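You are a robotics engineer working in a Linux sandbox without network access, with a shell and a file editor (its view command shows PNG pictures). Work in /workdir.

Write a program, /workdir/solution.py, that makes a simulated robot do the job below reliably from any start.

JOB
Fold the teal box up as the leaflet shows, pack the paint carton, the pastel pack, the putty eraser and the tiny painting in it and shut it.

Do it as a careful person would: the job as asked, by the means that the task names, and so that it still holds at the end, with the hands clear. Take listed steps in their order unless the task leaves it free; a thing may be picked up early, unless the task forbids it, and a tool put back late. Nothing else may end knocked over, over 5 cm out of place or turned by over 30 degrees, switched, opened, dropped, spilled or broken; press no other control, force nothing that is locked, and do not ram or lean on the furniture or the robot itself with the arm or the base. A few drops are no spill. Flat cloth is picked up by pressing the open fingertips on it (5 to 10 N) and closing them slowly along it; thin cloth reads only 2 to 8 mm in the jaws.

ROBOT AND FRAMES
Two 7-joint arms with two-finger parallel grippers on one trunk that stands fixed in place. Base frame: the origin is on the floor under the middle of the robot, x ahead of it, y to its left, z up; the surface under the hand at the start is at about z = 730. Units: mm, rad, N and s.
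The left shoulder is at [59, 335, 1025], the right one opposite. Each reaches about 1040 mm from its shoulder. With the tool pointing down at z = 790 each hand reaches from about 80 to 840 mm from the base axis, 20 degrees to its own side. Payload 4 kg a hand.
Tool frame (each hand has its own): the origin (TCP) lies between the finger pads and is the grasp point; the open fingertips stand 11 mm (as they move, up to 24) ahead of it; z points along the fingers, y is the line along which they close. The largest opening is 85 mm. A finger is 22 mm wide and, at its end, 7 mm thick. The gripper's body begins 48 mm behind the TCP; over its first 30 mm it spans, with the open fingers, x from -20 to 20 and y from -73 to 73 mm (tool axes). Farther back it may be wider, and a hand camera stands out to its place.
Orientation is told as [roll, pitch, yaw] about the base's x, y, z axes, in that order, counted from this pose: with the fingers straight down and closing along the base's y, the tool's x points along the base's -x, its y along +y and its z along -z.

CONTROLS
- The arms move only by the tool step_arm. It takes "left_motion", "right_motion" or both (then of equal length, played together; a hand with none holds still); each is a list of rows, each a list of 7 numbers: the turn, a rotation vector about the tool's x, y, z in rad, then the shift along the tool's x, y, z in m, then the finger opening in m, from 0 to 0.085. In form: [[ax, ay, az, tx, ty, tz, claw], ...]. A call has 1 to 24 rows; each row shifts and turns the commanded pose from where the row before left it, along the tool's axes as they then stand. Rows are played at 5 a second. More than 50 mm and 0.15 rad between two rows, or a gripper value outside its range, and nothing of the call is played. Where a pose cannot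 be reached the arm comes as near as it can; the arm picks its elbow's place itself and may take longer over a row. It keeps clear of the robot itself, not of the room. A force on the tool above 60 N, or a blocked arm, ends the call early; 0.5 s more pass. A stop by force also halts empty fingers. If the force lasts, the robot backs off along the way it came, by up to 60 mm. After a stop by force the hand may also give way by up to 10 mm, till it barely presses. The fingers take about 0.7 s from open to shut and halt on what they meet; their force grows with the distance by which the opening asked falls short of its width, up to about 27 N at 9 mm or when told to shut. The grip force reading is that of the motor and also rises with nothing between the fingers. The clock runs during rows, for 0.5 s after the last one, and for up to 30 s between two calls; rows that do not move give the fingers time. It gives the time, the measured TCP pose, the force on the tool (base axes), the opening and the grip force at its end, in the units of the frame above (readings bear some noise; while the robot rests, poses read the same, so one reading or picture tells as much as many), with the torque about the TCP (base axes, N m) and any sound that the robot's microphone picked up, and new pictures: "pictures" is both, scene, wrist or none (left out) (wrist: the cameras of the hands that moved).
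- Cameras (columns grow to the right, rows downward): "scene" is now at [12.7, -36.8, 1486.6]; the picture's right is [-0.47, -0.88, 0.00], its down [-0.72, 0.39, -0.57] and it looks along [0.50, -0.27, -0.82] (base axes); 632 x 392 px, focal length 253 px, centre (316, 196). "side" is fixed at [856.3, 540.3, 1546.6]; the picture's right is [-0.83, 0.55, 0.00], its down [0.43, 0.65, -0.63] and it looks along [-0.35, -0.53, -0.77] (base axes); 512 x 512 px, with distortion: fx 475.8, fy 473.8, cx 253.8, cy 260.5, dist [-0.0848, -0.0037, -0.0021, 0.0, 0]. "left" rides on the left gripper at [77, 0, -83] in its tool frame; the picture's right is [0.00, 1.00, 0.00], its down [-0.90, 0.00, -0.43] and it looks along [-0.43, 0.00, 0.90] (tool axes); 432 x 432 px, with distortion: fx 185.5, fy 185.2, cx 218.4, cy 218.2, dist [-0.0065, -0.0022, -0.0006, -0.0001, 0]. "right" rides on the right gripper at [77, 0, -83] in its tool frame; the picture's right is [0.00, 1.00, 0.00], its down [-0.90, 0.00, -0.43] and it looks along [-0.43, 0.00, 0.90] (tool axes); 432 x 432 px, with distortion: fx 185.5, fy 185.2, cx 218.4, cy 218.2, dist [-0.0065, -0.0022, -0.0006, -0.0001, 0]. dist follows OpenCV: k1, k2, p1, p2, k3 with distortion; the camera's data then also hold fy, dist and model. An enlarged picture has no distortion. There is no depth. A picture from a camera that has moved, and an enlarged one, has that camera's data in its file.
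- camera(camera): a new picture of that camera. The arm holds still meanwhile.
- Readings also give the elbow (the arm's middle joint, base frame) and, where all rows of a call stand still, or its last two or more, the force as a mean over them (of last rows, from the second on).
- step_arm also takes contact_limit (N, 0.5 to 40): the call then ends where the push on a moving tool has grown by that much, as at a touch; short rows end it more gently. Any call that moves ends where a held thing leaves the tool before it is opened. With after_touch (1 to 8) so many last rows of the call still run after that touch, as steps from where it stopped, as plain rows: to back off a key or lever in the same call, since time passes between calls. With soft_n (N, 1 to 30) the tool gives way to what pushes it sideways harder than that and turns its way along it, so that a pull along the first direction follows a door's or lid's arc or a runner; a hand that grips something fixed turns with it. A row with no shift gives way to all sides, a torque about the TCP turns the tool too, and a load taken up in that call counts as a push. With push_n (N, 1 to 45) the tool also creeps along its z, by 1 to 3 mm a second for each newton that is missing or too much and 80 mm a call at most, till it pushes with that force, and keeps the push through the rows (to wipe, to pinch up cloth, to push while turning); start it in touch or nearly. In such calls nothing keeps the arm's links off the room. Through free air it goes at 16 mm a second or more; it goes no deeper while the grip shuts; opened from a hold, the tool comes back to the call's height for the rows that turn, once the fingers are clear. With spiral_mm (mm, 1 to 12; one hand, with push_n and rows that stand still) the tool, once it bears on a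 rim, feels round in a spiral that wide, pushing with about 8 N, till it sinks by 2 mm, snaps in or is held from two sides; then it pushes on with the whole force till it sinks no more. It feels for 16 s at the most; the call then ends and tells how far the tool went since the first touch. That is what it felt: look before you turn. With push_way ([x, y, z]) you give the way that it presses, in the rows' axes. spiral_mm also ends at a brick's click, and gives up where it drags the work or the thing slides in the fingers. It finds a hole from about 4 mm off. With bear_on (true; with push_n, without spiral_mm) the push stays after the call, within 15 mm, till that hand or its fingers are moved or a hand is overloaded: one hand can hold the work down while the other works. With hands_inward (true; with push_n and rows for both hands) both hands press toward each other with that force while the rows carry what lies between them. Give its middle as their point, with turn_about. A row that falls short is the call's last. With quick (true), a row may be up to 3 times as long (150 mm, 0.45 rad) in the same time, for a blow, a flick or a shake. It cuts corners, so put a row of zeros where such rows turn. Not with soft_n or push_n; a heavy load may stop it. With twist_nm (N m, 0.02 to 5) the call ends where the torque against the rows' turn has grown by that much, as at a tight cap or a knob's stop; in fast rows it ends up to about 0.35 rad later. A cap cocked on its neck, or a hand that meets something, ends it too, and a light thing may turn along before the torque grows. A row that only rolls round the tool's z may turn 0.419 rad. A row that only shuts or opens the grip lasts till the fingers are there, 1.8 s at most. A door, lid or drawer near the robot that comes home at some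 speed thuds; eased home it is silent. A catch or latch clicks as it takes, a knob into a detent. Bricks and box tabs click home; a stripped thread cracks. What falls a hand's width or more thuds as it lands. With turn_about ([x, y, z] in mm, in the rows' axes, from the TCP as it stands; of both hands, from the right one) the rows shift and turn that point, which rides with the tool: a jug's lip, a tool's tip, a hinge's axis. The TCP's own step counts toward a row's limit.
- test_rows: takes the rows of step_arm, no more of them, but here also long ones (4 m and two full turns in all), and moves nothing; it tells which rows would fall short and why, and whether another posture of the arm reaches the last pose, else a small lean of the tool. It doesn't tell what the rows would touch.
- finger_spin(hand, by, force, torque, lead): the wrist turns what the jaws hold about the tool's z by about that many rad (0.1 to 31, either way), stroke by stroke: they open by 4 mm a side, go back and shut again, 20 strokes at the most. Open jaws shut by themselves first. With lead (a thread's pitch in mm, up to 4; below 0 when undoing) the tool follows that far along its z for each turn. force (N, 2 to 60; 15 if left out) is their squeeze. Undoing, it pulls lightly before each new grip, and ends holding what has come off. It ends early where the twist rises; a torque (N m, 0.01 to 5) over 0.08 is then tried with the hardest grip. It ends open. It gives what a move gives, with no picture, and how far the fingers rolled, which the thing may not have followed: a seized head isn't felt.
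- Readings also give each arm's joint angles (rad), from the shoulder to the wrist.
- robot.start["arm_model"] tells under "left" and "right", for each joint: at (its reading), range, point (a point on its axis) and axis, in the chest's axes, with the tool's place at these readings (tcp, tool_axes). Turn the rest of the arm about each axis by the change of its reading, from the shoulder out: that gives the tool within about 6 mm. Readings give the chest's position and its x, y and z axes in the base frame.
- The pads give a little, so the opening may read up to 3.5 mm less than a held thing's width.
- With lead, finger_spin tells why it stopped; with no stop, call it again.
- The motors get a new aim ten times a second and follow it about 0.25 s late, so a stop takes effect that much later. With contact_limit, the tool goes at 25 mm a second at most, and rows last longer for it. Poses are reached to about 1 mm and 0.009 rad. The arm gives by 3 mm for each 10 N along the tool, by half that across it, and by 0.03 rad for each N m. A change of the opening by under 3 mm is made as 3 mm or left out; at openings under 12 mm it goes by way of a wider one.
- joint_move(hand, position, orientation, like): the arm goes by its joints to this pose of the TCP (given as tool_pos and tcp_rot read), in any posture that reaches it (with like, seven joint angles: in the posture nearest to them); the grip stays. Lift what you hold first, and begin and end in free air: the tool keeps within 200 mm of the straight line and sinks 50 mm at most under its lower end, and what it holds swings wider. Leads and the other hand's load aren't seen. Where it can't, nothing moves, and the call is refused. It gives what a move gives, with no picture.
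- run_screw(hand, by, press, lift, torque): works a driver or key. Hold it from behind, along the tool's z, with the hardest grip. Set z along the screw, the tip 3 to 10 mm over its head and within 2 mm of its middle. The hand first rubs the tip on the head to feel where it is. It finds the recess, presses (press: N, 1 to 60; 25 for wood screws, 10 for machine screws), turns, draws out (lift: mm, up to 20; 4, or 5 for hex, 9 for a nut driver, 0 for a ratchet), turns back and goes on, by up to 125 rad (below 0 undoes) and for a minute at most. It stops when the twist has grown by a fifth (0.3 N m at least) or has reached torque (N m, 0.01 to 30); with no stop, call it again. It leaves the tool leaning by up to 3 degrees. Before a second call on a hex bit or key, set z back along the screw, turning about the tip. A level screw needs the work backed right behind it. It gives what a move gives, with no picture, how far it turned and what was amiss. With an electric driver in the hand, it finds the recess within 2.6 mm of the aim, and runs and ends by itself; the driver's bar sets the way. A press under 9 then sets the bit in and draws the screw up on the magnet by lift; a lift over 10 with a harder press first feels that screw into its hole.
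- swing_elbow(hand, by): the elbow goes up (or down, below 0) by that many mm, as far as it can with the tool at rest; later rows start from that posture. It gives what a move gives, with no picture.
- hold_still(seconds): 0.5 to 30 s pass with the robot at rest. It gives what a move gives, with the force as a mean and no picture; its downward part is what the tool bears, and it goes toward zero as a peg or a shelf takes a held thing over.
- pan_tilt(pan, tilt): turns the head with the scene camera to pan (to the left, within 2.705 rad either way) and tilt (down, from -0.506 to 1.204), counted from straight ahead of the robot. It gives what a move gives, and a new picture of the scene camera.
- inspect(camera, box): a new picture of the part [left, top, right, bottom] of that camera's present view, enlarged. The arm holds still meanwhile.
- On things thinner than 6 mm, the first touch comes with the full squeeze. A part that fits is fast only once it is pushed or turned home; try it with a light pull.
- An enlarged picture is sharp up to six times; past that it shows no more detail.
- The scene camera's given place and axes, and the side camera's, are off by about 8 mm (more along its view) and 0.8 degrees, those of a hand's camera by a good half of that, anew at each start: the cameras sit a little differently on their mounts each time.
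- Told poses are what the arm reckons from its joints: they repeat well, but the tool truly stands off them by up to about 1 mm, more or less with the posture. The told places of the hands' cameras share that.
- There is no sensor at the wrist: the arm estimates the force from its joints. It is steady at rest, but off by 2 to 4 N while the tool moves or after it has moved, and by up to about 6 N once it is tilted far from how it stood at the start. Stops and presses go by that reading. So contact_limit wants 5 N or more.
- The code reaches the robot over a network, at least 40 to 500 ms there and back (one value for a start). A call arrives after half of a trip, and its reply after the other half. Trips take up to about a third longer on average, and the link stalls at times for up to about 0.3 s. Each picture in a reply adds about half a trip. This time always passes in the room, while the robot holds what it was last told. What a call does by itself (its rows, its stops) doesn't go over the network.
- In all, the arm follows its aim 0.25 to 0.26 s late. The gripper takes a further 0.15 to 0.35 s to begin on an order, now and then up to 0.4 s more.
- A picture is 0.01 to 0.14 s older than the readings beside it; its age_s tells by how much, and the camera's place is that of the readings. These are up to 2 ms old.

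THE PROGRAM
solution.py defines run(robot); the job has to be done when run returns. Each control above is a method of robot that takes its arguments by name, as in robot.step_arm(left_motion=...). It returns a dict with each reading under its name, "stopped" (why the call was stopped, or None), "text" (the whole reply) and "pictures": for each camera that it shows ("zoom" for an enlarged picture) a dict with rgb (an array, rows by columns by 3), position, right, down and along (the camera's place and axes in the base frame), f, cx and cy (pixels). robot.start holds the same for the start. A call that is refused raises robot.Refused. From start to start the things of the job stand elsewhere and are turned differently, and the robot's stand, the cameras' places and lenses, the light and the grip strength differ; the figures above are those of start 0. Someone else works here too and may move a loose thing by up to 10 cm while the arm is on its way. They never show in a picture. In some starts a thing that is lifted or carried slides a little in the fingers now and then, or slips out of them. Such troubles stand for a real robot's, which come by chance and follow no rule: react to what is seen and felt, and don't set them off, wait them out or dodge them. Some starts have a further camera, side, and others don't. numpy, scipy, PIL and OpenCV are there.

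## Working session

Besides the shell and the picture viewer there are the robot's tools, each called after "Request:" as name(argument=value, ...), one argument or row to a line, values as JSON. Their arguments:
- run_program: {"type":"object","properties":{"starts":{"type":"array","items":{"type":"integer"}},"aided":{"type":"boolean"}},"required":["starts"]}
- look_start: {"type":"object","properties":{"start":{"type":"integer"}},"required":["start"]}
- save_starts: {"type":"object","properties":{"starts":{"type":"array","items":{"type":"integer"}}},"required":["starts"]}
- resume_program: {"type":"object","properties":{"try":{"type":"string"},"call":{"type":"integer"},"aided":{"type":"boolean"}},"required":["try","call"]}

Start 0 reads:
time: 0.0
left_tool_pos: [516.2, 170.2, 994.9]
left_tcp_rot: [0.0, 0.0, 0.002]
left_wrist_force: [0.0, 0.0, 0.0]
left_wrist_torque: [0.0, 0.0, 0.0]
left_width: 85.2
left_gripper_force: 0.1
left_joint angles: [-0.244, 0.677, -1.061, 1.408, 0.588, 1.395, 2.318]
left_elbow: [309.0, 400.9, 1355.9]
right_tool_pos: [518.9, -352.4, 991.0]
right_tcp_rot: [0.0, 0.0, 0.0]
right_wrist_force: [0.0, 0.0, 0.0]
right_wrist_torque: [0.0, 0.0, 0.0]
right_width: 85.2
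right_gripper_force: 0.0
right_joint angles: [0.532, 0.503, 0.908, 1.553, -0.407, 1.285, -2.71]
right_elbow: [243.1, -231.9, 1390.9]
chest position: [-0.1, -0.0, 1024.6]
chest axes: [[1.0, 0.0, 0.0], [0.0, 1.0, 0.0], [0.0, 0.0, 1.0]]
head pan, tilt: [-0.492, 0.963]
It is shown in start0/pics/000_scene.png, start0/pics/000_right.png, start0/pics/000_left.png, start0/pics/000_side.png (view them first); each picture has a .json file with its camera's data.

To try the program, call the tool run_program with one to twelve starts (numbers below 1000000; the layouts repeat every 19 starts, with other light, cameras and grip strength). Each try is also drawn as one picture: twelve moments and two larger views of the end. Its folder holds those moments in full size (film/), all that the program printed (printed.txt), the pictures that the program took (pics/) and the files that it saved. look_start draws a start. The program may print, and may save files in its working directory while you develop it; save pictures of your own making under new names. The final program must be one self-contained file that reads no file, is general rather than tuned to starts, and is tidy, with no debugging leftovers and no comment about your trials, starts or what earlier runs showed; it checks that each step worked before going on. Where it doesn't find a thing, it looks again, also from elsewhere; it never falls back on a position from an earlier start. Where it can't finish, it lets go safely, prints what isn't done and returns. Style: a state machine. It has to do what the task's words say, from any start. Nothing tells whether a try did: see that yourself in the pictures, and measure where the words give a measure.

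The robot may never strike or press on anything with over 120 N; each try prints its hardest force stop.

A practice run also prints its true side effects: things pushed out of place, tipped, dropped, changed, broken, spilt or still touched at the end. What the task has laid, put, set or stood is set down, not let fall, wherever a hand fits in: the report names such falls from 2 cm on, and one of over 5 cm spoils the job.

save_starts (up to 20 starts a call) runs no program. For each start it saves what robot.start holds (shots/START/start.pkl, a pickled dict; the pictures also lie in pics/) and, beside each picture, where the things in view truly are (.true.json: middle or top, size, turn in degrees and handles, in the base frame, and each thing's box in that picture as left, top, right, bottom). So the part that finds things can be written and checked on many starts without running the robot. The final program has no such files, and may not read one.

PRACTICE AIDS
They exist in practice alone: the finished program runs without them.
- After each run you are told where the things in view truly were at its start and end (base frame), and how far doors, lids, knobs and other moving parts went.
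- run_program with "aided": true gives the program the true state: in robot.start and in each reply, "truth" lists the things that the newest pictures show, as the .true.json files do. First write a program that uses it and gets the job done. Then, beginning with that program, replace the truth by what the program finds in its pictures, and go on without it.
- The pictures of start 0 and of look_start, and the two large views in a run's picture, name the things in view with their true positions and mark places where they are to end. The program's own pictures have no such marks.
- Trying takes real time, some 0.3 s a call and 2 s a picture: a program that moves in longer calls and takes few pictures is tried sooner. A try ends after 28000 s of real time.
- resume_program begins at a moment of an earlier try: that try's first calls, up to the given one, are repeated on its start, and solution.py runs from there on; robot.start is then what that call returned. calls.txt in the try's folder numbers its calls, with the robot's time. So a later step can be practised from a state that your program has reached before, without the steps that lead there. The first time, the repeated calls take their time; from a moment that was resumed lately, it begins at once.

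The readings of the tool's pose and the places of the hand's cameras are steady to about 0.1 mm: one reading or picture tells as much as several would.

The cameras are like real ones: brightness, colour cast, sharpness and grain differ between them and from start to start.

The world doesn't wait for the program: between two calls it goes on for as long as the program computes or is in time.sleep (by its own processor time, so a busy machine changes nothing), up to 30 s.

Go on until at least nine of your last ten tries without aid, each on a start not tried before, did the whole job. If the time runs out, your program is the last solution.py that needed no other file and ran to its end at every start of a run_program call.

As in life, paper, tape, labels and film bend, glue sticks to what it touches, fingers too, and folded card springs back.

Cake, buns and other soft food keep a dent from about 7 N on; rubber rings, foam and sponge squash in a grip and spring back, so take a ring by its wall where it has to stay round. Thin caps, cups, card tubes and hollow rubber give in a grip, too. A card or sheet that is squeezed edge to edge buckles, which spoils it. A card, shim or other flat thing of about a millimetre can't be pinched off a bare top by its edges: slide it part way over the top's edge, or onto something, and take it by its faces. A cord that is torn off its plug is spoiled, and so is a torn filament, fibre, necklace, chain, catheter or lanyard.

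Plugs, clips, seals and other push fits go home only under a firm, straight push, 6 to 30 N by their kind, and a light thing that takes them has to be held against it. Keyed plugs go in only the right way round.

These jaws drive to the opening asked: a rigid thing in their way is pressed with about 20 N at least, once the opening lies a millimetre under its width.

```bash
cd /workdir; ls -laR . | head -50; for f in start0/pics/*.json; do echo $f; cat $f; echo; done; nproc; python3 -c "import cv2, scipy, numpy; print(cv2.__version__, scipy.__version__, numpy.__version__)"
```

```text
.:
total 16
drwxr-xr-x  4 agent agent 4096 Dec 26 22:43 .
drwxr-xr-x 22 root  root  4096 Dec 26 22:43 ..
drwxr-xr-x  2 agent agent 4096 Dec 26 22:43 pics
drwxr-xr-x  3 agent agent 4096 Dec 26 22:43 start0

./pics:
total 8
drwxr-xr-x 2 agent agent 4096 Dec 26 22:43 .
drwxr-xr-x 4 agent agent 4096 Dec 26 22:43 ..

./start0:
total 12
drwxr-xr-x 3 agent agent 4096 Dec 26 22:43 .
drwxr-xr-x 4 agent agent 4096 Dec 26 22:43 ..
drwxr-xr-x 2 agent agent 4096 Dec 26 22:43 pics

./start0/pics:
total 1292
drwxr-xr-x 2 agent agent   4096 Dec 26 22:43 .
drwxr-xr-x 3 agent agent   4096 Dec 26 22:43 ..
-rw-r--r-- 1 agent agent    268 Jan  1  1970 000_left.json
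-rw-r--r-- 1 agent agent 263157 Jan  1  1970 000_left.png
-rw-r--r-- 1 agent agent    277 Jan  1  1970 000_right.json
-rw-r--r-- 1 agent agent 252326 Jan  1  1970 000_right.png
-rw-r--r-- 1 agent agent    196 Jan  1  1970 000_scene.json
-rw-r--r-- 1 agent agent 351725 Jan  1  1970 000_scene.png
-rw-r--r-- 1 agent agent    272 Jan  1  1970 000_side.json
-rw-r--r-- 1 agent agent 422060 Jan  1  1970 000_side.png
start0/pics/000_left.json
{"position": [439.2, 169.5, 1077.6], "right": [-0.0003, 1.0, -0.0], "down": [0.9029, 0.0003, 0.43], "along": [0.43, 0.0001, -0.9029], "f": 185.5, "cx": 218.4, "cy": 218.2, "fy": 185.2, "dist": [-0.0065, -0.0022, -0.0006, -0.0001, 0], "model": "radial", "age_s": 0.025}
start0/pics/000_right.json
{"position": [442.3, -352.6, 1074.5], "right": [0.0009, 1.0, -0.0008], "down": [0.9026, -0.0004, 0.4306], "along": [0.4306, -0.0012, -0.9026], "f": 185.5, "cx": 218.4, "cy": 218.2, "fy": 185.2, "dist": [-0.0065, -0.0022, -0.0006, -0.0001, 0], "model": "radial", "age_s": 0.041}
start0/pics/000_scene.json
{"position": [12.7, -36.8, 1486.6], "right": [-0.4723, -0.8815, 0.0], "down": [-0.7235, 0.3876, -0.5712], "along": [0.5035, -0.2698, -0.8208], "f": 252.6, "cx": 316.0, "cy": 196.0, "age_s": 0.018}
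start0/pics/000_side.json
{"position": [856.3, 540.3, 1546.6], "right": [-0.834, 0.5518, 0.0], "down": [0.4269, 0.6451, -0.6337], "along": [-0.3497, -0.5285, -0.7736], "f": 475.8, "cx": 253.8, "cy": 260.5, "fy": 473.8, "dist": [-0.0848, -0.0037, -0.0021, 0.0, 0], "model": "radial", "age_s": 0.088}
2
4.12.0 1.16.1 2.3.5
```

View /workdir/start0/pics/000_scene.png

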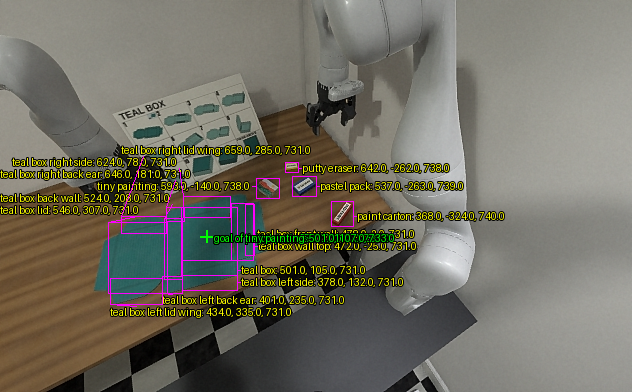

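View /workdir/start0/pics/000_right.png

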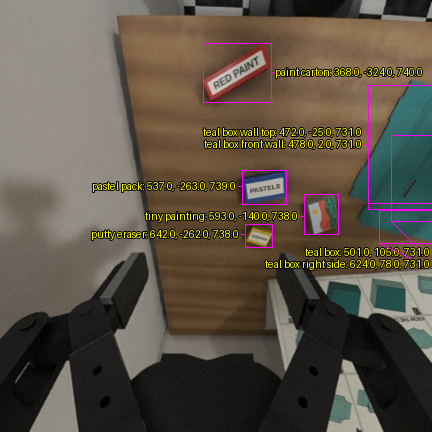

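View /workdir/start0/pics/000_left.png

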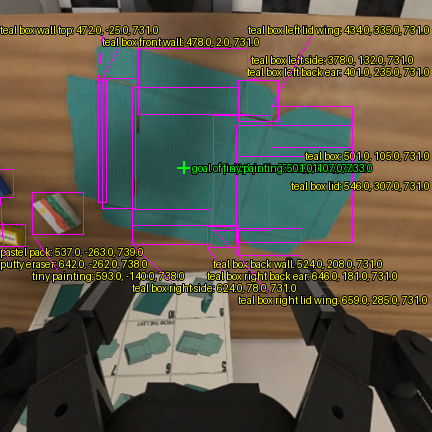

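View /workdir/start0/pics/000_side.png

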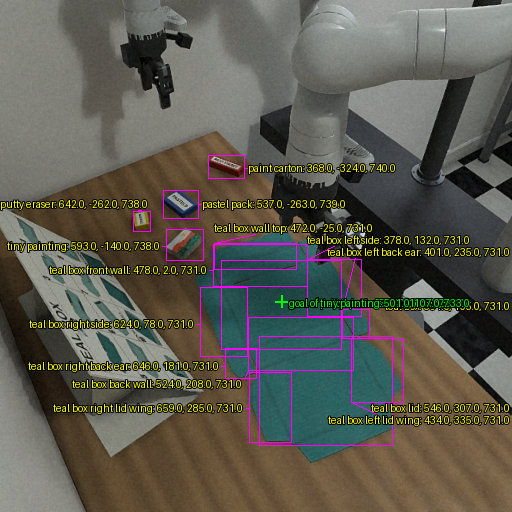

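Request:
save_starts(
  starts=[0,1,2,3,4,5,6,7,8,9,10,11,12,13,14,15,16,17,18],
)

```text
shots/0: start.pkl, pics/000_scene.true.json, pics/000_right.true.json, pics/000_left.true.json, pics/000_side.true.json
shots/1: start.pkl, pics/000_scene.true.json, pics/000_right.true.json, pics/000_left.true.json, pics/000_side.true.json
shots/2: start.pkl, pics/000_scene.true.json, pics/000_right.true.json, pics/000_left.true.json, pics/000_side.true.json
shots/3: start.pkl, pics/000_scene.true.json, pics/000_right.true.json, pics/000_left.true.json, pics/000_side.true.json
shots/4: start.pkl, pics/000_scene.true.json, pics/000_right.true.json, pics/000_left.true.json, pics/000_side.true.json
shots/5: start.pkl, pics/000_scene.true.json, pics/000_right.true.json, pics/000_left.true.json, pics/000_side.true.json
shots/6: start.pkl, pics/000_scene.true.json, pics/000_right.true.json, pics/000_left.true.json, pics/000_side.true.json
shots/7: start.pkl, pics/000_scene.true.json, pics/000_right.true.json, pics/000_left.true.json, pics/000_side.true.json
shots/8: start.pkl, pics/000_scene.true.json, pics/000_right.true.json, pics/000_left.true.json, pics/000_side.true.json
shots/9: start.pkl, pics/000_scene.true.json, pics/000_right.true.json, pics/000_left.true.json, pics/000_side.true.json
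shots/10: start.pkl, pics/000_scene.true.json, pics/000_right.true.json, pics/000_left.true.json, pics/000_side.true.json
shots/11: start.pkl, pics/000_scene.true.json, pics/000_right.true.json, pics/000_left.true.json, pics/000_side.true.json
shots/12: start.pkl, pics/000_scene.true.json, pics/000_right.true.json, pics/000_left.true.json, pics/000_side.true.json
shots/13: start.pkl, pics/000_scene.true.json, pics/000_right.true.json, pics/000_left.true.json, pics/000_side.true.json
shots/14: start.pkl, pics/000_scene.true.json, pics/000_right.true.json, pics/000_left.true.json, pics/000_side.true.json
shots/15: start.pkl, pics/000_scene.true.json, pics/000_right.true.json, pics/000_left.true.json, pics/000_side.true.json
shots/16: start.pkl, pics/000_scene.true.json, pics/000_right.true.json, pics/000_left.true.json, pics/000_side.true.json
shots/17: start.pkl, pics/000_scene.true.json, pics/000_right.true.json, pics/000_left.true.json, pics/000_side.true.json
shots/18: start.pkl, pics/000_scene.true.json, pics/000_right.true.json, pics/000_left.true.json, pics/000_side.true.json
```

```bash
cd /workdir; ls -R shots | head -40; cat shots/0/*.true.json shots/0/pics/*.true.json 2>/dev/null | head -200
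```

```text
shots:
0
1
10
11
12
13
14
15
16
17
18
2
3
4
5
6
7
8
9

shots/0:
pics
start.pkl

shots/0/pics:
000_left.json
000_left.png
000_left.true.json
000_right.json
000_right.png
000_right.true.json
000_scene.json
000_scene.png
000_scene.true.json
000_side.json
000_side.png
000_side.true.json

shots/1:
{"time_s": 0.0, "things": [{"name": "teal box", "centre": [501.0, 105.0, 731.0], "size": [203.0, 163.0, 3.0], "yaw": -13.0, "tilt": 0, "foot_top_z": [730.0, 733.0], "box": [132, 87, 239, 225]}, {"name": "paint carton", "centre": [368.0, -324.0, 740.0], "size": [95.0, 28.0, 20.0], "yaw": 117.0, "tilt": 0, "foot_top_z": [730.0, 750.0]}, {"name": "teal box inside", "top": [501.0, 107.0, 733.0], "size": [176.0, 126.0], "yaw": -13.0}, {"name": "pastel pack", "centre": [537.0, -263.0, 739.0], "size": [75.0, 48.0, 18.0], "yaw": 101.0, "tilt": 0, "foot_top_z": [730.0, 748.0], "box": [-6, 169, 13, 197]}, {"name": "putty eraser", "centre": [642.0, -262.0, 738.0], "size": [45.0, 34.0, 17.0], "yaw": -108.0, "tilt": 0, "foot_top_z": [730.0, 747.0], "box": [-6, 224, 25, 246]}, {"name": "tiny painting", "centre": [593.0, -140.0, 738.0], "size": [70.0, 50.0, 17.0], "yaw": -158.0, "tilt": 0, "foot_top_z": [730.0, 747.0], "box": [32, 192, 83, 234]}, {"name": "teal box back wall", "centre": [524.0, 208.0, 731.0], "moves": "turns", "axis": [0.98, -0.22, 0.0], "pivot": [519.0, 185.0, 731.0], "now": -0.0, "shut_open": [90.0, 0.0], "box": [213, 115, 269, 230]}, {"name": "teal box right back ear", "centre": [646.0, 181.0, 731.0], "handles": [[647.0, 202.0, 731.0]], "moves": "turns", "axis": [0.98, -0.22, 0.0], "pivot": [641.0, 154.0, 731.0], "now": 0.0, "shut_open": [90.0, 0.0], "box": [207, 226, 237, 247]}, {"name": "teal box left back ear", "centre": [401.0, 235.0, 731.0], "handles": [[415.0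, 253.0, 731.0]], "moves": "turns", "axis": [0.98, -0.22, 0.0], "pivot": [395.0, 209.0, 731.0], "now": 0.0, "shut_open": [90.0, 0.0], "box": [238, 80, 278, 121]}, {"name": "teal box lid", "centre": [546.0, 307.0, 731.0], "moves": "turns", "axis": [0.98, -0.22, 0.0], "pivot": [529.0, 232.0, 731.0], "now": 0.0, "shut_open": [90.0, 0.0], "box": [236, 125, 352, 242]}, {"name": "teal box right side", "centre": [624.0, 78.0, 731.0], "moves": "turns", "axis": [-0.22, -0.98, 0.0], "pivot": [600.0, 83.0, 731.0], "now": 0.0, "shut_open": [90.0, 0.0], "box": [132, 209, 211, 244]}, {"name": "teal box left side", "centre": [378.0, 132.0, 731.0], "moves": "turns", "axis": [0.22, 0.98, 0.0], "pivot": [402.0, 127.0, 731.0], "now": 0.0, "shut_open": [90.0, 0.0], "box": [138, 48, 247, 114]}, {"name": "teal box front wall", "centre": [478.0, 2.0, 731.0], "moves": "turns", "axis": [-0.98, 0.22, 0.0], "pivot": [483.0, 26.0, 731.0], "now": -0.0, "shut_open": [90.0, 0.0], "box": [102, 78, 135, 208]}, {"name": "teal box right lid wing", "centre": [659.0, 285.0, 731.0], "handles": [[675.0, 292.0, 731.0]], "moves": "turns", "axis": [-0.22, -0.98, 0.0], "pivot": [641.0, 286.0, 731.0], "now": 0.0, "shut_open": [90.0, 0.0], "box": [238, 228, 301, 255]}, {"name": "teal box left lid wing", "centre": [434.0, 335.0, 731.0], "handles": [[423.0, 348.0, 731.0]], "moves": "turns", "axis": [0.22, 0.98, 0.0], "pivot": [451.0, 328.0, 731.0], "now": 0.0, "shut_open": [90.0, 0.0], "box": [271, 106, 352, 147]}, {"name": "teal box wall top", "centre": [472.0, -25.0, 731.0], "moves": "turns", "axis": [-0.98, 0.22, 0.0], "pivot": [473.0, -21.0, 731.0], "now": -0.0, "shut_open": [90.0, 0.0], "box": [98, 80, 106, 202]}]}{"time_s": 0.0, "things": [{"name": "teal box", "centre": [501.0, 105.0, 731.0], "size": [203.0, 163.0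, 3.0], "yaw": -13.0, "tilt": 0, "foot_top_z": [730.0, 733.0], "box": [391, 135, 442, 221]}, {"name": "paint carton", "centre": [368.0, -324.0, 740.0], "size": [95.0, 28.0, 20.0], "yaw": 117.0, "tilt": 0, "foot_top_z": [730.0, 750.0], "box": [203, 43, 271, 102]}, {"name": "teal box inside", "top": [501.0, 107.0, 733.0], "size": [176.0, 126.0], "yaw": -13.0}, {"name": "pastel pack", "centre": [537.0, -263.0, 739.0], "size": [75.0, 48.0, 18.0], "yaw": 101.0, "tilt": 0, "foot_top_z": [730.0, 748.0], "box": [242, 170, 286, 204]}, {"name": "putty eraser", "centre": [642.0, -262.0, 738.0], "size": [45.0, 34.0, 17.0], "yaw": -108.0, "tilt": 0, "foot_top_z": [730.0, 747.0], "box": [245, 224, 272, 247]}, {"name": "tiny painting", "centre": [593.0, -140.0, 738.0], "size": [70.0, 50.0, 17.0], "yaw": -158.0, "tilt": 0, "foot_top_z": [730.0, 747.0], "box": [304, 194, 338, 234]}, {"name": "teal box back wall", "centre": [524.0, 208.0, 731.0], "moves": "turns", "axis": [0.98, -0.22, 0.0], "pivot": [519.0, 185.0, 731.0], "now": -0.0, "shut_open": [90.0, 0.0]}, {"name": "teal box right back ear", "centre": [646.0, 181.0, 731.0], "handles": [[647.0, 202.0, 731.0]], "moves": "turns", "axis": [0.98, -0.22, 0.0], "pivot": [641.0, 154.0, 731.0], "now": 0.0, "shut_open": [90.0, 0.0]}, {"name": "teal box left back ear", "centre": [401.0, 235.0, 731.0], "handles": [[415.0, 253.0, 731.0]], "moves": "turns", "axis": [0.98, -0.22, 0.0], "pivot": [395.0, 209.0, 731.0], "now": 0.0, "shut_open": [90.0, 0.0]}, {"name": "teal box lid", "centre": [546.0, 307.0, 731.0], "moves": "turns", "axis": [0.98, -0.22, 0.0], "pivot": [529.0, 232.0, 731.0], "now": 0.0, "shut_open": [90.0, 0.0]}, {"name": "teal box right side", "centre": [624.0, 78.0, 731.0], "moves": "turns", "axis": [-0.22, -0.98, 0.0], "pivot": [600.0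, 83.0, 731.0], "now": 0.0, "shut_open": [90.0, 0.0], "box": [379, 210, 442, 243]}, {"name": "teal box left side", "centre": [378.0, 132.0, 731.0], "moves": "turns", "axis": [0.22, 0.98, 0.0], "pivot": [402.0, 127.0, 731.0], "now": 0.0, "shut_open": [90.0, 0.0]}, {"name": "teal box front wall", "centre": [478.0, 2.0, 731.0], "moves": "turns", "axis": [-0.98, 0.22, 0.0], "pivot": [483.0, 26.0, 731.0], "now": -0.0, "shut_open": [90.0, 0.0], "box": [368, 85, 442, 209]}, {"name": "teal box right lid wing", "centre": [659.0, 285.0, 731.0], "handles": [[675.0, 292.0, 731.0]], "moves": "turns", "axis": [-0.22, -0.98, 0.0], "pivot": [641.0, 286.0, 731.0], "now": 0.0, "shut_open": [90.0, 0.0]}, {"name": "teal box left lid wing", "centre": [434.0, 335.0, 731.0], "handles": [[423.0, 348.0, 731.0]], "moves": "turns", "axis": [0.22, 0.98, 0.0], "pivot": [451.0, 328.0, 731.0], "now": 0.0, "shut_open": [90.0, 0.0]}, {"name": "teal box wall top", "centre": [472.0, -25.0, 731.0], "moves": "turns", "axis": [-0.98, 0.22, 0.0], "pivot": [473.0, -21.0, 731.0], "now": -0.0, "shut_open": [90.0, 0.0], "box": [368, 85, 442, 203]}]}{"time_s": 0.0, "things": [{"name": "teal box", "centre": [501.0, 105.0, 731.0], "size": [203.0, 163.0, 3.0], "yaw": -13.0, "tilt": 0, "foot_top_z": [730.0, 733.0], "box": [181, 207, 237, 275]}, {"name": "paint carton", "centre": [368.0, -324.0, 740.0], "size": [95.0, 28.0, 20.0], "yaw": 117.0, "tilt": 0, "foot_top_z": [730.0, 750.0], "box": [331, 201, 353, 226]}, {"name": "teal box inside", "top": [501.0, 107.0, 733.0], "size": [176.0, 126.0], "yaw": -13.0}, {"name": "pastel pack", "centre": [537.0, -263.0, 739.0], "size": [75.0, 48.0, 18.0], "yaw": 101.0, "tilt": 0, "foot_top_z": [730.0, 748.0], "box": [292, 176, 316, 196]}, {"name": "putty eraser", "centre": [642.0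, -262.0, 738.0], "size": [45.0, 34.0, 17.0], "yaw": -108.0, "tilt": 0, "foot_top_z": [730.0, 747.0], "box": [285, 162, 298, 172]}, {"name": "tiny painting", "centre": [593.0, -140.0, 738.0], "size": [70.0, 50.0, 17.0], "yaw": -158.0, "tilt": 0, "foot_top_z": [730.0, 747.0], "box": [256, 178, 279, 198]}, {"name": "teal box back wall", "centre": [524.0, 208.0, 731.0], "moves": "turns", "axis": [0.98, -0.22, 0.0], "pivot": [519.0, 185.0, 731.0], "now": -0.0, "shut_open": [90.0, 0.0], "box": [164, 218, 182, 279]}, {"name": "teal box right back ear", "centre": [646.0, 181.0, 731.0], "handles": [[647.0, 202.0, 731.0]], "moves": "turns", "axis": [0.98, -0.22, 0.0], "pivot": [641.0, 154.0, 731.0], "now": 0.0, "shut_open": [90.0, 0.0], "box": [166, 207, 184, 221]}, {"name": "teal box left back ear", "centre": [401.0, 235.0, 731.0], "handles": [[415.0, 253.0, 731.0]], "moves": "turns", "axis": [0.98, -0.22, 0.0], "pivot": [395.0, 209.0, 731.0], "now": 0.0, "shut_open": [90.0, 0.0], "box": [162, 276, 182, 293]}, {"name": "teal box lid", "centre": [546.0, 307.0, 731.0], "moves": "turns", "axis": [0.98, -0.22, 0.0], "pivot": [529.0, 232.0, 731.0], "now": 0.0, "shut_open": [90.0, 0.0], "box": [108, 222, 167, 293]}, {"name": "teal box right side", "centre": [624.0, 78.0, 731.0], "moves": "turns", "axis": [-0.22, -0.98, 0.0], "pivot": [600.0, 83.0, 731.0], "now": 0.0, "shut_open": [90.0, 0.0], "box": [183, 196, 230, 217]}, {"name": "teal box left side", "centre": [378.0, 132.0, 731.0], "moves": "turns", "axis": [0.22, 0.98, 0.0], "pivot": [402.0, 127.0, 731.0], "now": 0.0, "shut_open": [90.0, 0.0], "box": [182, 260, 237, 290]}, {"name": "teal box front wall", "centre": [478.0, 2.0, 731.0], "moves": "turns", "axis": [-0.98, 0.22, 0.0], "pivot": [483.0, 26.0, 731.0], "now": -0.0, "shut_open":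 [90.0, 0.0], "box": [231, 203, 253, 260]}, {"name": "teal box right lid wing", "centre": [659.0, 285.0, 731.0], "handles": [[675.0, 292.0, 731.0]], "moves": "turns", "axis": [-0.22, -0.98, 0.0], "pivot": [641.0, 286.0, 731.0], "now": 0.0, "shut_open": [90.0, 0.0], "box": [121, 216, 166, 233]}, {"name": "teal box left lid wing", "centre": [434.0, 335.0, 731.0], "handles": [[423.0, 348.0, 731.0]], "moves": "turns", "axis": [0.22, 0.98, 0.0], "pivot": [451.0, 328.0, 731.0], "now": 0.0, "shut_open": [90.0, 0.0], "box": [110, 278, 162, 304]}, {"name": "teal box wall top", "centre": [472.0, -25.0, 731.0], "moves": "turns", "axis": [-0.98, 0.22, 0.0], "pivot": [473.0, -21.0, 731.0], "now": -0.0, "shut_open": [90.0, 0.0], "box": [245, 204, 254, 255]}]}{"time_s": 0.0, "things": [{"name": "teal box", "centre": [501.0, 105.0, 731.0], "size": [203.0, 163.0, 3.0], "yaw": -13.0, "tilt": 0, "foot_top_z": [730.0, 733.0], "box": [221, 260, 341, 349]}, {"name": "paint carton", "centre": [368.0, -324.0, 740.0], "size": [95.0, 28.0, 20.0], "yaw": 117.0, "tilt": 0, "foot_top_z": [730.0, 750.0], "box": [208, 155, 244, 178]}, {"name": "teal box inside", "top": [501.0, 107.0, 733.0], "size": [176.0, 126.0], "yaw": -13.0}, {"name": "pastel pack", "centre": [537.0, -263.0, 739.0], "size": [75.0, 48.0, 18.0], "yaw": 101.0, "tilt": 0, "foot_top_z": [730.0, 748.0], "box": [163, 190, 198, 218]}, {"name": "putty eraser", "centre": [642.0, -262.0, 738.0], "size": [45.0, 34.0, 17.0], "yaw": -108.0, "tilt": 0, "foot_top_z": [730.0, 747.0], "box": [133, 211, 150, 231]}, {"name": "tiny painting", "centre": [593.0, -140.0, 738.0], "size": [70.0, 50.0, 17.0], "yaw": -158.0, "tilt": 0, "foot_top_z": [730.0, 747.0], "box": [166, 229, 203, 260]}, {"name": "teal box back wall", "centre": [524.0, 208.0, 731.0],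 "moves": "turns", "axis": [0.98, -0.22, 0.0], "pivot": [519.0, 185.0, 731.0], "now": -0.0, "shut_open": [90.0, 0.0], "box": [248, 317, 353, 370]}, {"name": "teal box right back ear", "centre": [646.0, 181.0, 731.0], "handles": [[647.0, 202.0, 731.0]], "moves": "turns", "axis": [0.98, -0.22, 0.0], "pivot": [641.0, 154.0, 731.0], "now": 0.0, "shut_open": [90.0, 0.0], "box": [225, 348, 256, 378]}, {"name": "teal box left back ear", "centre": [401.0, 235.0, 731.0], "handles": [[415.0, 253.0, 731.0]], "moves": "turns", "axis": [0.98, -0.22, 0.0], "pivot": [395.0, 209.0, 731.0], "now": 0.0, "shut_open": [90.0, 0.0], "box": [342, 309, 369, 338]}, {"name": "teal box lid", "centre": [546.0, 307.0, 731.0], "moves": "turns", "axis": [0.98, -0.22, 0.0], "pivot": [529.0, 232.0, 731.0], "now": 0.0, "shut_open": [90.0, 0.0], "box": [259, 336, 392, 445]}, {"name": "teal box right side", "centre": [624.0, 78.0, 731.0], "moves": "turns", "axis": [-0.22, -0.98, 0.0], "pivot": [600.0, 83.0, 731.0], "now": 0.0, "shut_open": [90.0, 0.0], "box": [200, 287, 247, 356]}, {"name": "teal box left side", "centre": [378.0, 132.0, 731.0], "moves": "turns", "axis": [0.22, 0.98, 0.0], "pivot": [402.0, 127.0, 731.0], "now": 0.0, "shut_open": [90.0, 0.0], "box": [307, 259, 361, 316]}, {"name": "teal box front wall", "centre": [478.0, 2.0, 731.0], "moves": "turns", "axis": [-0.98, 0.22, 0.0], "pivot": [483.0, 26.0, 731.0], "now": -0.0, "shut_open": [90.0, 0.0], "box": [213, 244, 307, 286]}, {"name": "teal box right lid wing", "centre": [659.0, 285.0, 731.0], "handles": [[675.0, 292.0, 731.0]], "moves": "turns", "axis": [-0.22, -0.98, 0.0], "pivot": [641.0, 286.0, 731.0], "now": 0.0, "shut_open": [90.0, 0.0], "box": [249, 372, 291, 442]}, {"name": "teal box left lid wing", "centre": [434.0, 335.0, 731.0],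 "handles": [[423.0, 348.0, 731.0]], "moves": "turns", "axis": [0.22, 0.98, 0.0], "pivot": [451.0, 328.0, 731.0], "now": 0.0, "shut_open": [90.0, 0.0], "box": [351, 338, 403, 402]}, {"name": "teal box wall top", "centre": [472.0, -25.0, 731.0], "moves": "turns", "axis": [-0.98, 0.22, 0.0], "pivot": [473.0, -21.0, 731.0], "now": -0.0, "shut_open": [90.0, 0.0], "box": [214, 243, 296, 269]}]}
```

```bash
cd /workdir; cat > info.py <<'E'
import json,glob,pickle,numpy as np
np.set_printoptions(precision=3,suppress=True)
for s in range(19):
    th={}
    for f in glob.glob(f'shots/{s}/pics/*.true.json'):
        for t in json.load(open(f))['things']: th[t['name']]=t
    d=pickle.load(open(f'shots/{s}/start.pkl','rb'))
    print('START',s,list(d['pictures']),d['left_tool_pos'],d['right_tool_pos'])
    for n,t in th.items():
        if 'size' in t: print('   ',n,t.get('centre',t.get('top')),t['size'],t['yaw'])
        elif 'lid' == n[-3:]: print('   ',n,t['centre'],t['axis'],t['pivot'])
print(d.keys()); print(d['text']); print(d['arm_model'])
E
python3 info.py
```

```text
START 0 ['scene', 'right', 'left', 'side'] [516.2, 170.2, 994.9] [518.9, -352.4, 991.0]
    teal box [501.0, 105.0, 731.0] [203.0, 163.0, 3.0] -13.0
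    paint carton [368.0, -324.0, 740.0] [95.0, 28.0, 20.0] 117.0
    teal box inside [501.0, 107.0, 733.0] [176.0, 126.0] -13.0
    pastel pack [537.0, -263.0, 739.0] [75.0, 48.0, 18.0] 101.0
    putty eraser [642.0, -262.0, 738.0] [45.0, 34.0, 17.0] -108.0
    tiny painting [593.0, -140.0, 738.0] [70.0, 50.0, 17.0] -158.0
    teal box lid [546.0, 307.0, 731.0] [0.98, -0.22, 0.0] [529.0, 232.0, 731.0]
START 1 ['scene', 'right', 'left', 'side'] [443.8, 119.1, 1058.9] [547.9, -305.4, 982.8]
    teal box [501.0, 121.0, 731.0] [203.0, 163.0, 3.0] 147.0
    paint carton [511.0, -327.0, 740.0] [95.0, 28.0, 20.0] 153.0
    teal box inside [500.0, 120.0, 733.0] [176.0, 126.0] 147.0
    pastel pack [509.0, -236.0, 739.0] [75.0, 48.0, 18.0] -37.0
    putty eraser [564.0, -136.0, 738.0] [45.0, 34.0, 17.0] 138.0
    tiny painting [748.0, -310.0, 738.0] [70.0, 50.0, 17.0] -99.0
START 2 ['scene', 'right', 'left', 'side'] [543.0, 19.2, 1066.9] [468.1, -444.8, 1056.1]
    teal box [421.0, -7.0, 731.0] [203.0, 163.0, 3.0] 25.0
    paint carton [366.0, -389.0, 740.0] [95.0, 28.0, 20.0] 125.0
    teal box inside [420.0, -5.0, 733.0] [176.0, 126.0] 25.0
    pastel pack [494.0, -445.0, 739.0] [75.0, 48.0, 18.0] 76.0
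    putty eraser [522.0, -294.0, 738.0] [45.0, 34.0, 17.0] -139.0
    tiny painting [671.0, -291.0, 738.0] [70.0, 50.0, 17.0] -116.0
    box leaflet [723.0, 19.0, 863.0] [420.0, 193.0, 265.0] -84.0
START 3 ['scene', 'right', 'left', 'side'] [375.9, -12.2, 972.9] [461.3, -424.5, 1060.2]
    teal box [451.0, 8.0, 731.0] [203.0, 163.0, 3.0] 24.0
    paint carton [358.0, -314.0, 740.0] [95.0, 28.0, 20.0] 36.0
    teal box inside [450.0, 9.0, 733.0] [176.0, 126.0] 24.0
    pastel pack [459.0, -351.0, 739.0] [75.0, 48.0, 18.0] -179.0
    putty eraser [597.0, -218.0, 738.0] [45.0, 34.0, 17.0] 115.0
    tiny painting [627.0, -385.0, 738.0] [70.0, 50.0, 17.0] -68.0
    teal box lid [367.0, 196.0, 731.0] [0.91, 0.41, 0.0] [398.0, 126.0, 731.0]
START 4 ['scene', 'right', 'left', 'side'] [459.5, 11.9, 972.9] [501.8, -362.8, 979.7]
    teal box [599.0, 22.0, 731.0] [203.0, 163.0, 3.0] 12.0
    paint carton [458.0, -424.0, 740.0] [95.0, 28.0, 20.0] -99.0
    teal box inside [599.0, 24.0, 733.0] [176.0, 126.0] 12.0
    pastel pack [465.0, -272.0, 739.0] [75.0, 48.0, 18.0] 24.0
    putty eraser [353.0, -44.0, 738.0] [45.0, 34.0, 17.0] -130.0
    tiny painting [599.0, -314.0, 738.0] [70.0, 50.0, 17.0] 41.0
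    teal box lid [556.0, 224.0, 731.0] [0.98, 0.21, 0.0] [572.0, 149.0, 731.0]
START 5 ['scene', 'right', 'left', 'side'] [375.8, 0.1, 994.0] [489.6, -391.9, 992.5]
    teal box [590.0, -10.0, 731.0] [203.0, 163.0, 3.0] -4.0
    paint carton [646.0, -318.0, 740.0] [95.0, 28.0, 20.0] 36.0
    teal box inside [590.0, -9.0, 733.0] [176.0, 126.0] -4.0
    pastel pack [550.0, -450.0, 739.0] [75.0, 48.0, 18.0] 19.0
    putty eraser [789.0, -275.0, 738.0] [45.0, 34.0, 17.0] 154.0
    tiny painting [781.0, -464.0, 738.0] [70.0, 50.0, 17.0] -92.0
    teal box lid [603.0, 196.0, 731.0] [1.0, -0.06, 0.0] [598.0, 119.0, 731.0]
START 6 ['scene', 'right', 'left', 'side'] [456.6, 58.8, 991.8] [503.0, -357.5, 1058.4]
    teal box [396.0, 131.0, 731.0] [203.0, 163.0, 3.0] -35.0
    paint carton [427.0, -140.0, 740.0] [95.0, 28.0, 20.0] -109.0
    teal box inside [397.0, 132.0, 733.0] [176.0, 126.0] -35.0
    pastel pack [340.0, -249.0, 739.0] [75.0, 48.0, 18.0] 49.0
    putty eraser [524.0, -224.0, 738.0] [45.0, 34.0, 17.0] 142.0
    tiny painting [444.0, -316.0, 738.0] [70.0, 50.0, 17.0] -167.0
    box leaflet [714.0, -2.0, 863.0] [420.0, 193.0, 265.0] -99.0
START 7 ['scene', 'right', 'left', 'side'] [373.1, -46.3, 1009.3] [466.3, -494.2, 1040.1]
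    teal box [431.0, -79.0, 731.0] [203.0, 163.0, 3.0] -1.0
    paint carton [381.0, -496.0, 740.0] [95.0, 28.0, 20.0] 119.0
    teal box inside [431.0, -77.0, 733.0] [176.0, 126.0] -1.0
    pastel pack [453.0, -373.0, 739.0] [75.0, 48.0, 18.0] -114.0
    putty eraser [637.0, -299.0, 738.0] [45.0, 34.0, 17.0] 6.0
    tiny painting [626.0, -490.0, 738.0] [70.0, 50.0, 17.0] -119.0
    teal box lid [434.0, 128.0, 731.0] [1.0, -0.02, 0.0] [433.0, 51.0, 731.0]
START 8 ['scene', 'right', 'left', 'side'] [375.6, -21.9, 962.7] [527.1, -480.1, 1025.9]
    teal box [472.0, -52.0, 731.0] [203.0, 163.0, 3.0] -9.0
    paint carton [472.0, -381.0, 740.0] [95.0, 28.0, 20.0] -160.0
    teal box inside [472.0, -51.0, 733.0] [176.0, 126.0] -9.0
    pastel pack [706.0, -351.0, 739.0] [75.0, 48.0, 18.0] 19.0
    putty eraser [568.0, -301.0, 738.0] [45.0, 34.0, 17.0] 84.0
    tiny painting [685.0, -261.0, 738.0] [70.0, 50.0, 17.0] 23.0
    teal box lid [505.0, 151.0, 731.0] [0.99, -0.16, 0.0] [492.0, 76.0, 731.0]
START 9 ['scene', 'right', 'left', 'side'] [532.8, 107.2, 962.1] [335.1, -315.8, 1015.9]
    teal box [457.0, 26.0, 731.0] [203.0, 163.0, 3.0] 13.0
    paint carton [376.0, -256.0, 740.0] [95.0, 28.0, 20.0] -92.0
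    teal box inside [457.0, 28.0, 733.0] [176.0, 126.0] 13.0
    pastel pack [467.0, -280.0, 739.0] [75.0, 48.0, 18.0] 160.0
    putty eraser [623.0, -182.0, 738.0] [45.0, 34.0, 17.0] -119.0
    tiny painting [544.0, -397.0, 738.0] [70.0, 50.0, 17.0] -23.0
    teal box lid [409.0, 227.0, 731.0] [0.97, 0.23, 0.0] [427.0, 153.0, 731.0]
    box leaflet [779.0, -35.0, 863.0] [420.0, 193.0, 265.0] -89.0
START 10 ['scene', 'right', 'left', 'side'] [376.8, 0.0, 1041.9] [321.2, -329.4, 1007.4]
    teal box [485.0, -21.0, 731.0] [203.0, 163.0, 3.0] 4.0
    paint carton [447.0, -363.0, 740.0] [95.0, 28.0, 20.0] 146.0
    teal box inside [485.0, -19.0, 733.0] [176.0, 126.0] 4.0
    pastel pack [601.0, -255.0, 739.0] [75.0, 48.0, 18.0] 96.0
    putty eraser [328.0, -189.0, 738.0] [45.0, 34.0, 17.0] -65.0
    tiny painting [424.0, -265.0, 738.0] [70.0, 50.0, 17.0] 17.0
    teal box lid [472.0, 185.0, 731.0] [1.0, 0.07, 0.0] [477.0, 109.0, 731.0]
START 11 ['scene', 'right', 'left', 'side'] [376.0, 9.8, 1009.5] [455.7, -440.2, 969.7]
    teal box [397.0, 15.0, 731.0] [203.0, 163.0, 3.0] -2.0
    paint carton [353.0, -354.0, 740.0] [95.0, 28.0, 20.0] -177.0
    teal box inside [397.0, 17.0, 733.0] [176.0, 126.0] -2.0
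    pastel pack [300.0, -237.0, 739.0] [75.0, 48.0, 18.0] 62.0
    putty eraser [406.0, -223.0, 738.0] [45.0, 34.0, 17.0] -170.0
    tiny painting [624.0, -404.0, 738.0] [70.0, 50.0, 17.0] 60.0
START 12 ['scene', 'right', 'left', 'side'] [536.7, 88.5, 968.9] [515.5, -356.8, 977.6]
    teal box [488.0, 55.0, 731.0] [203.0, 163.0, 3.0] 36.0
    paint carton [444.0, -352.0, 740.0] [95.0, 28.0, 20.0] 66.0
    teal box inside [487.0, 56.0, 733.0] [176.0, 126.0] 36.0
    pastel pack [637.0, -286.0, 739.0] [75.0, 48.0, 18.0] -89.0
    putty eraser [371.0, -162.0, 738.0] [45.0, 34.0, 17.0] 95.0
    tiny painting [467.0, -244.0, 738.0] [70.0, 50.0, 17.0] -116.0
START 13 ['scene', 'right', 'left', 'side'] [376.3, 11.4, 1000.8] [423.7, -429.5, 1025.5]
    teal box [458.0, -63.0, 731.0] [203.0, 163.0, 3.0] -29.0
    paint carton [364.0, -449.0, 740.0] [95.0, 28.0, 20.0] 101.0
    teal box inside [459.0, -62.0, 733.0] [176.0, 126.0] -29.0
    pastel pack [460.0, -322.0, 739.0] [75.0, 48.0, 18.0] 39.0
    putty eraser [719.0, -386.0, 738.0] [45.0, 34.0, 17.0] -30.0
    tiny painting [569.0, -321.0, 738.0] [70.0, 50.0, 17.0] 41.0
    teal box lid [557.0, 118.0, 731.0] [0.88, -0.48, 0.0] [520.0, 51.0, 731.0]
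START 14 ['scene', 'right', 'left', 'side'] [455.5, 63.8, 989.4] [498.2, -376.3, 1017.9]
    teal box [454.0, 86.0, 731.0] [203.0, 163.0, 3.0] -21.0
    paint carton [468.0, -303.0, 740.0] [95.0, 28.0, 20.0] -108.0
    teal box inside [455.0, 87.0, 733.0] [176.0, 126.0] -21.0
    pastel pack [509.0, -165.0, 739.0] [75.0, 48.0, 18.0] 20.0
    putty eraser [665.0, -168.0, 738.0] [45.0, 34.0, 17.0] 1.0
    tiny painting [615.0, -251.0, 738.0] [70.0, 50.0, 17.0] -157.0
START 15 ['scene', 'right', 'left', 'side'] [456.7, 52.3, 1013.8] [574.0, -371.6, 988.3]
    teal box [435.0, 47.0, 731.0] [203.0, 163.0, 3.0] 9.0
    paint carton [352.0, -212.0, 740.0] [95.0, 28.0, 20.0] 90.0
    teal box inside [435.0, 48.0, 733.0] [176.0, 126.0] 9.0
    pastel pack [474.0, -259.0, 739.0] [75.0, 48.0, 18.0] 171.0
    putty eraser [600.0, -325.0, 738.0] [45.0, 34.0, 17.0] 82.0
    tiny painting [644.0, -217.0, 738.0] [70.0, 50.0, 17.0] 165.0
START 16 ['scene', 'right', 'left', 'side'] [537.9, 73.6, 1049.9] [328.1, -322.6, 1027.8]
    teal box [504.0, 48.0, 731.0] [203.0, 163.0, 3.0] -15.0
    paint carton [467.0, -209.0, 740.0] [95.0, 28.0, 20.0] 176.0
    teal box inside [505.0, 49.0, 733.0] [176.0, 126.0] -15.0
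    pastel pack [721.0, -344.0, 739.0] [75.0, 48.0, 18.0] 77.0
    putty eraser [501.0, -344.0, 738.0] [45.0, 34.0, 17.0] 78.0
    tiny painting [408.0, -281.0, 738.0] [70.0, 50.0, 17.0] 149.0
    teal box lid [559.0, 247.0, 731.0] [0.96, -0.27, 0.0] [539.0, 173.0, 731.0]
    box leaflet [830.0, 62.0, 863.0] [420.0, 193.0, 265.0] -87.0
START 17 ['scene', 'right', 'left', 'side'] [454.7, 65.5, 1072.1] [495.5, -384.6, 978.1]
    teal box [572.0, 69.0, 731.0] [203.0, 163.0, 3.0] 16.0
    paint carton [435.0, -315.0, 740.0] [95.0, 28.0, 20.0] -103.0
    teal box inside [571.0, 70.0, 733.0] [176.0, 126.0] 16.0
    pastel pack [645.0, -364.0, 739.0] [75.0, 48.0, 18.0] -84.0
    putty eraser [569.0, -225.0, 738.0] [45.0, 34.0, 17.0] 46.0
    tiny painting [663.0, -177.0, 738.0] [70.0, 50.0, 17.0] -21.0
    teal box lid [516.0, 267.0, 731.0] [0.96, 0.27, 0.0] [536.0, 193.0, 731.0]
START 18 ['scene', 'right', 'left', 'side'] [374.6, 33.3, 1020.7] [544.0, -519.5, 962.3]
    teal box [467.0, -17.0, 731.0] [203.0, 163.0, 3.0] -8.0
    paint carton [482.0, -296.0, 740.0] [95.0, 28.0, 20.0] 117.0
    teal box inside [467.0, -16.0, 733.0] [176.0, 126.0] -8.0
    pastel pack [591.0, -361.0, 739.0] [75.0, 48.0, 18.0] -8.0
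    putty eraser [701.0, -410.0, 738.0] [45.0, 34.0, 17.0] 116.0
    tiny painting [700.0, -262.0, 738.0] [70.0, 50.0, 17.0] 34.0
    teal box lid [497.0, 187.0, 731.0] [0.99, -0.15, 0.0] [486.0, 111.0, 731.0]
dict_keys(['stopped', 'text', 'time', 'left_tool_pos', 'left_tcp_rot', 'left_wrist_force', 'left_wrist_torque', 'left_width', 'left_gripper_force', 'left_joint angles', 'left_elbow', 'right_tool_pos', 'right_tcp_rot', 'right_wrist_force', 'right_wrist_torque', 'right_width', 'right_gripper_force', 'right_joint angles', 'right_elbow', 'chest position', 'chest axes', 'head pan, tilt', 'pictures', 'arm_model'])
time: 0.0
left_tool_pos: [374.6, 33.3, 1020.7]
left_tcp_rot: [-0.002, 0.0, 0.0]
left_wrist_force: [0.0, 0.0, 0.0]
left_wrist_torque: [0.0, 0.0, 0.0]
left_width: 85.3
left_gripper_force: 0.0
left_joint angles: [0.431, 0.358, -0.454, 1.543, 0.161, 1.278, 2.236]
left_elbow: [193.8, 274.9, 1420.0]
right_tool_pos: [544.0, -519.5, 962.3]
right_tcp_rot: [0.0, 0.0, 0.0]
right_wrist_force: [0.0, 0.0, 0.0]
right_wrist_torque: [0.0, 0.0, 0.0]
right_width: 85.3
right_gripper_force: 0.0
right_joint angles: [-0.002, 0.614, 0.651, 1.377, -0.374, 1.274, -2.468]
right_elbow: [306.0, -336.8, 1365.9]
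chest position: [0.1, 0.2, 1024.8]
chest axes: [[1.0, 0.0, 0.0], [0.0, 1.0, 0.0], [0.0, 0.0, 1.0]]
head pan, tilt: [-0.361, 0.993]
{'left': {'at': [0.43075, 0.35797, -0.45466, 1.54252, 0.16092, 1.27741, 2.23542], 'range': [[-3.05433, 3.05433], [-2.19911, 2.19911], [-3.05433, 3.05433], [0.03491, 2.53073], [-3.05433, 3.05433], [-2.04204, 2.04204], [-3.05433, 3.05433]], 'point': [[60.0, 330.0, -128.4], [62.2, 334.9, 0.0], [131.9, 309.9, 197.0], [194.1, 275.0, 395.1], [312.3, 113.7, 336.0], [374.7, 33.7, 305.4], [374.6, 33.4, 138.0]], 'axis': [[0.0, 0.0, -1.0], [0.4175, 0.9087, 0.0], [0.3184, -0.1463, 0.9366], [0.7488, 0.6447, -0.1539], [0.59, -0.7542, -0.2882], [0.7875, 0.6163, -0.0005], [0.0002, -0.0011, -1.0]], 'slides': [False, False, False, False, False, False, False], 'tcp': [374.6, 33.3, -4.1], 'tool_axes': [[-1.0, 0.0006, -0.0002], [0.0006, 1.0, -0.0011], [0.0002, -0.0011, -1.0]]}, 'right': {'at': [-0.00244, 0.6147, 0.65014, 1.37706, -0.37333, 1.27322, -2.46824], 'range': [[-3.05433, 3.05433], [-2.19911, 2.19911], [-3.05433, 3.05433], [0.03491, 2.53073], [-3.05433, 3.05433], [-2.04204, 2.04204], [-3.05433, 3.05433]], 'point': [[60.0, -330.0, -128.4], [60.0, -335.4, 0.0], [181.3, -342.1, 171.9], [305.8, -337.3, 341.5], [464.8, -456.4, 278.2], [544.1, -519.4, 247.2], [544.2, -519.3, 79.7]], 'axis': [[0.0, 0.0, 1.0], [0.0025, 1.0, 0.0], [-0.5767, 0.0015, -0.817], [0.4965, 0.7947, -0.3491], [-0.7477, 0.5959, 0.2931], [0.6232, 0.7821, -0.0004], [0.0002, 0.0003, 1.0]], 'slides': [False, False, False, False, False, False, False], 'tcp': [544.1, -519.4, -62.3], 'tool_axes': [[-1.0, -0.0006, 0.0002], [-0.0006, 1.0, -0.0003], [-0.0002, -0.0003, -1.0]]}}
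```

```bash
cd /workdir; cat > solution.py <<'E'
import numpy as np
def run(robot):
    r=robot.inspect(camera='scene', box=[105,70,265,190])
    print(r['text'])
    r=robot.inspect(camera='scene', box=[105,80,195,160])
    r=robot.inspect(camera='scene', box=[175,70,265,150])
    r=robot.inspect(camera='scene', box=[175,115,265,195])
    r=robot.inspect(camera='left', box=[50,30,370,270])
    r=robot.inspect(camera='scene', box=[80,180,280,320])
E
```

```text
(no output)
```

Request:
run_program(
  starts=[0],
)

```text
start 0: the program ran to its end; ended at 2 s after 6 calls; force stops 0; side effects: none; picture: runs/002_start0/film.png
truly, at the start (base frame, mm): teal box middle [501.0, 105.0, 731.0], turned -13.0 degrees; paint carton middle [368.0, -324.0, 740.0], turned 117.0 degrees; teal box inside top [501.0, 107.0, 733.0], turned -13.0 degrees; pastel pack middle [537.0, -263.0, 739.0], turned 101.0 degrees; putty eraser middle [642.0, -262.0, 738.0], turned -108.0 degrees; tiny painting middle [593.0, -140.0, 738.0], turned -158.0 degrees; teal box back wall middle [524.0, 208.0, 731.0], turned to -0.0 degrees (shut 90.0, open 0.0); teal box right back ear middle [646.0, 181.0, 731.0], turned to 0.0 degrees (shut 90.0, open 0.0); teal box left back ear middle [401.0, 235.0, 731.0], turned to 0.0 degrees (shut 90.0, open 0.0); teal box lid middle [546.0, 307.0, 731.0], turned to 0.0 degrees (shut 90.0, open 0.0); teal box right side middle [624.0, 78.0, 731.0], turned to 0.0 degrees (shut 90.0, open 0.0); teal box left side middle [378.0, 132.0, 731.0], turned to 0.0 degrees (shut 90.0, open 0.0); teal box front wall middle [478.0, 2.0, 731.0], turned to -0.0 degrees (shut 90.0, open 0.0); teal box right lid wing middle [659.0, 285.0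, 731.0], turned to 0.0 degrees (shut 90.0, open 0.0); teal box left lid wing middle [434.0, 335.0, 731.0], turned to 0.0 degrees (shut 90.0, open 0.0); teal box wall top middle [472.0, -25.0, 731.0], turned to -0.0 degrees (shut 90.0, open 0.0)
truly, at the end (base frame, mm): teal box middle [501.0, 105.0, 731.0], turned -13.0 degrees; paint carton middle [368.0, -324.0, 740.0], turned 117.0 degrees; teal box inside top [501.0, 107.0, 733.0], turned -13.0 degrees; pastel pack middle [537.0, -263.0, 739.0], turned 101.0 degrees; putty eraser middle [642.0, -262.0, 738.0], turned -108.0 degrees; tiny painting middle [593.0, -140.0, 738.0], turned -158.0 degrees; teal box back wall middle [524.0, 208.0, 731.0], turned to -0.0 degrees (shut 90.0, open 0.0); teal box right back ear middle [646.0, 181.0, 731.0], turned to 0.0 degrees (shut 90.0, open 0.0); teal box left back ear middle [401.0, 235.0, 731.0], turned to 0.0 degrees (shut 90.0, open 0.0); teal box lid middle [546.0, 307.0, 731.0], turned to 0.0 degrees (shut 90.0, open 0.0); teal box right side middle [624.0, 78.0, 731.0], turned to 0.0 degrees (shut 90.0, open 0.0); teal box left side middle [378.0, 132.0, 731.0], turned to 0.0 degrees (shut 90.0, open 0.0); teal box front wall middle [478.0, 2.0, 731.0], turned to -0.0 degrees (shut 90.0, open 0.0); teal box right lid wing middle [659.0, 285.0, 731.0], turned to 0.0 degrees (shut 90.0, open 0.0); teal box left lid wing middle [434.0, 335.0, 731.0], turned to 0.0 degrees (shut 90.0, open 0.0); teal box wall top middle [472.0, -25.0, 731.0], turned to -0.0 degrees (shut 90.0, open 0.0)
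truly, parts that move: teal box back wall turns from 90 (shut) to 0 (open) degrees: -0 at the start, -0 to -0 on the way, -0 at the end; teal box right back ear turns from 90 (shut) to 0 (open) degrees: 0 at the start, 0 to 0 on the way, 0 at the end; teal box left back ear turns from 90 (shut) to 0 (open) degrees: 0 at the start, 0 to 0 on the way, 0 at the end; teal box lid turns from 90 (shut) to 0 (open) degrees: 0 at the start, 0 to 0 on the way, 0 at the end; teal box right side turns from 90 (shut) to 0 (open) degrees: 0 at the start, 0 to 0 on the way, 0 at the end; teal box left side turns from 90 (shut) to 0 (open) degrees: 0 at the start, 0 to 0 on the way, 0 at the end; teal box front wall turns from 90 (shut) to 0 (open) degrees: -0 at the start, -0 to -0 on the way, -0 at the end; teal box right lid wing turns from 90 (shut) to 0 (open) degrees: 0 at the start, 0 to 0 on the way, 0 at the end
3.27 times; it has an f, cx and cy of its own
```

```bash
cd /workdir; ls -R runs; cat runs/002_start0/calls.txt; cat runs/002_start0/printed.txt; python3 -c "
import cv2,glob
for f in sorted(glob.glob('runs/002_start0/pics/*.png')): print(f,cv2.imread(f).shape)"
```

```text
runs:
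002_start0

runs/002_start0:
calls.txt
film
film.png
pics
printed.txt
solution.py

runs/002_start0/film:
00_0s.png
01_0s.png
02_0s.png
03_0s.png
04_0s.png
05_0s.png
06_2s.png
07_2s.png
08_2s.png
09_2s.png
10_2s.png
11_2s.png

runs/002_start0/pics:
000_left.json
000_left.png
000_right.json
000_right.png
000_scene.json
000_scene.png
000_side.json
000_side.png
001_zoom.json
001_zoom.png
002_zoom.json
002_zoom.png
003_zoom.json
003_zoom.png
004_zoom.json
004_zoom.png
005_zoom.json
005_zoom.png
006_zoom.json
006_zoom.png
1 0.1 s inspect
2 0.5 s inspect
3 0.9 s inspect
4 1.3 s inspect
5 1.7 s inspect
6 2.0 s inspect
3.27 times; it has an f, cx and cy of its own
runs/002_start0/pics/000_left.png (432, 432, 3)
runs/002_start0/pics/000_right.png (432, 432, 3)
runs/002_start0/pics/000_scene.png (392, 632, 3)
runs/002_start0/pics/000_side.png (512, 512, 3)
runs/002_start0/pics/001_zoom.png (392, 632, 3)
runs/002_start0/pics/002_zoom.png (392, 632, 3)
runs/002_start0/pics/003_zoom.png (392, 632, 3)
runs/002_start0/pics/004_zoom.png (392, 632, 3)
runs/002_start0/pics/005_zoom.png (432, 432, 3)
runs/002_start0/pics/006_zoom.png (392, 632, 3)
```

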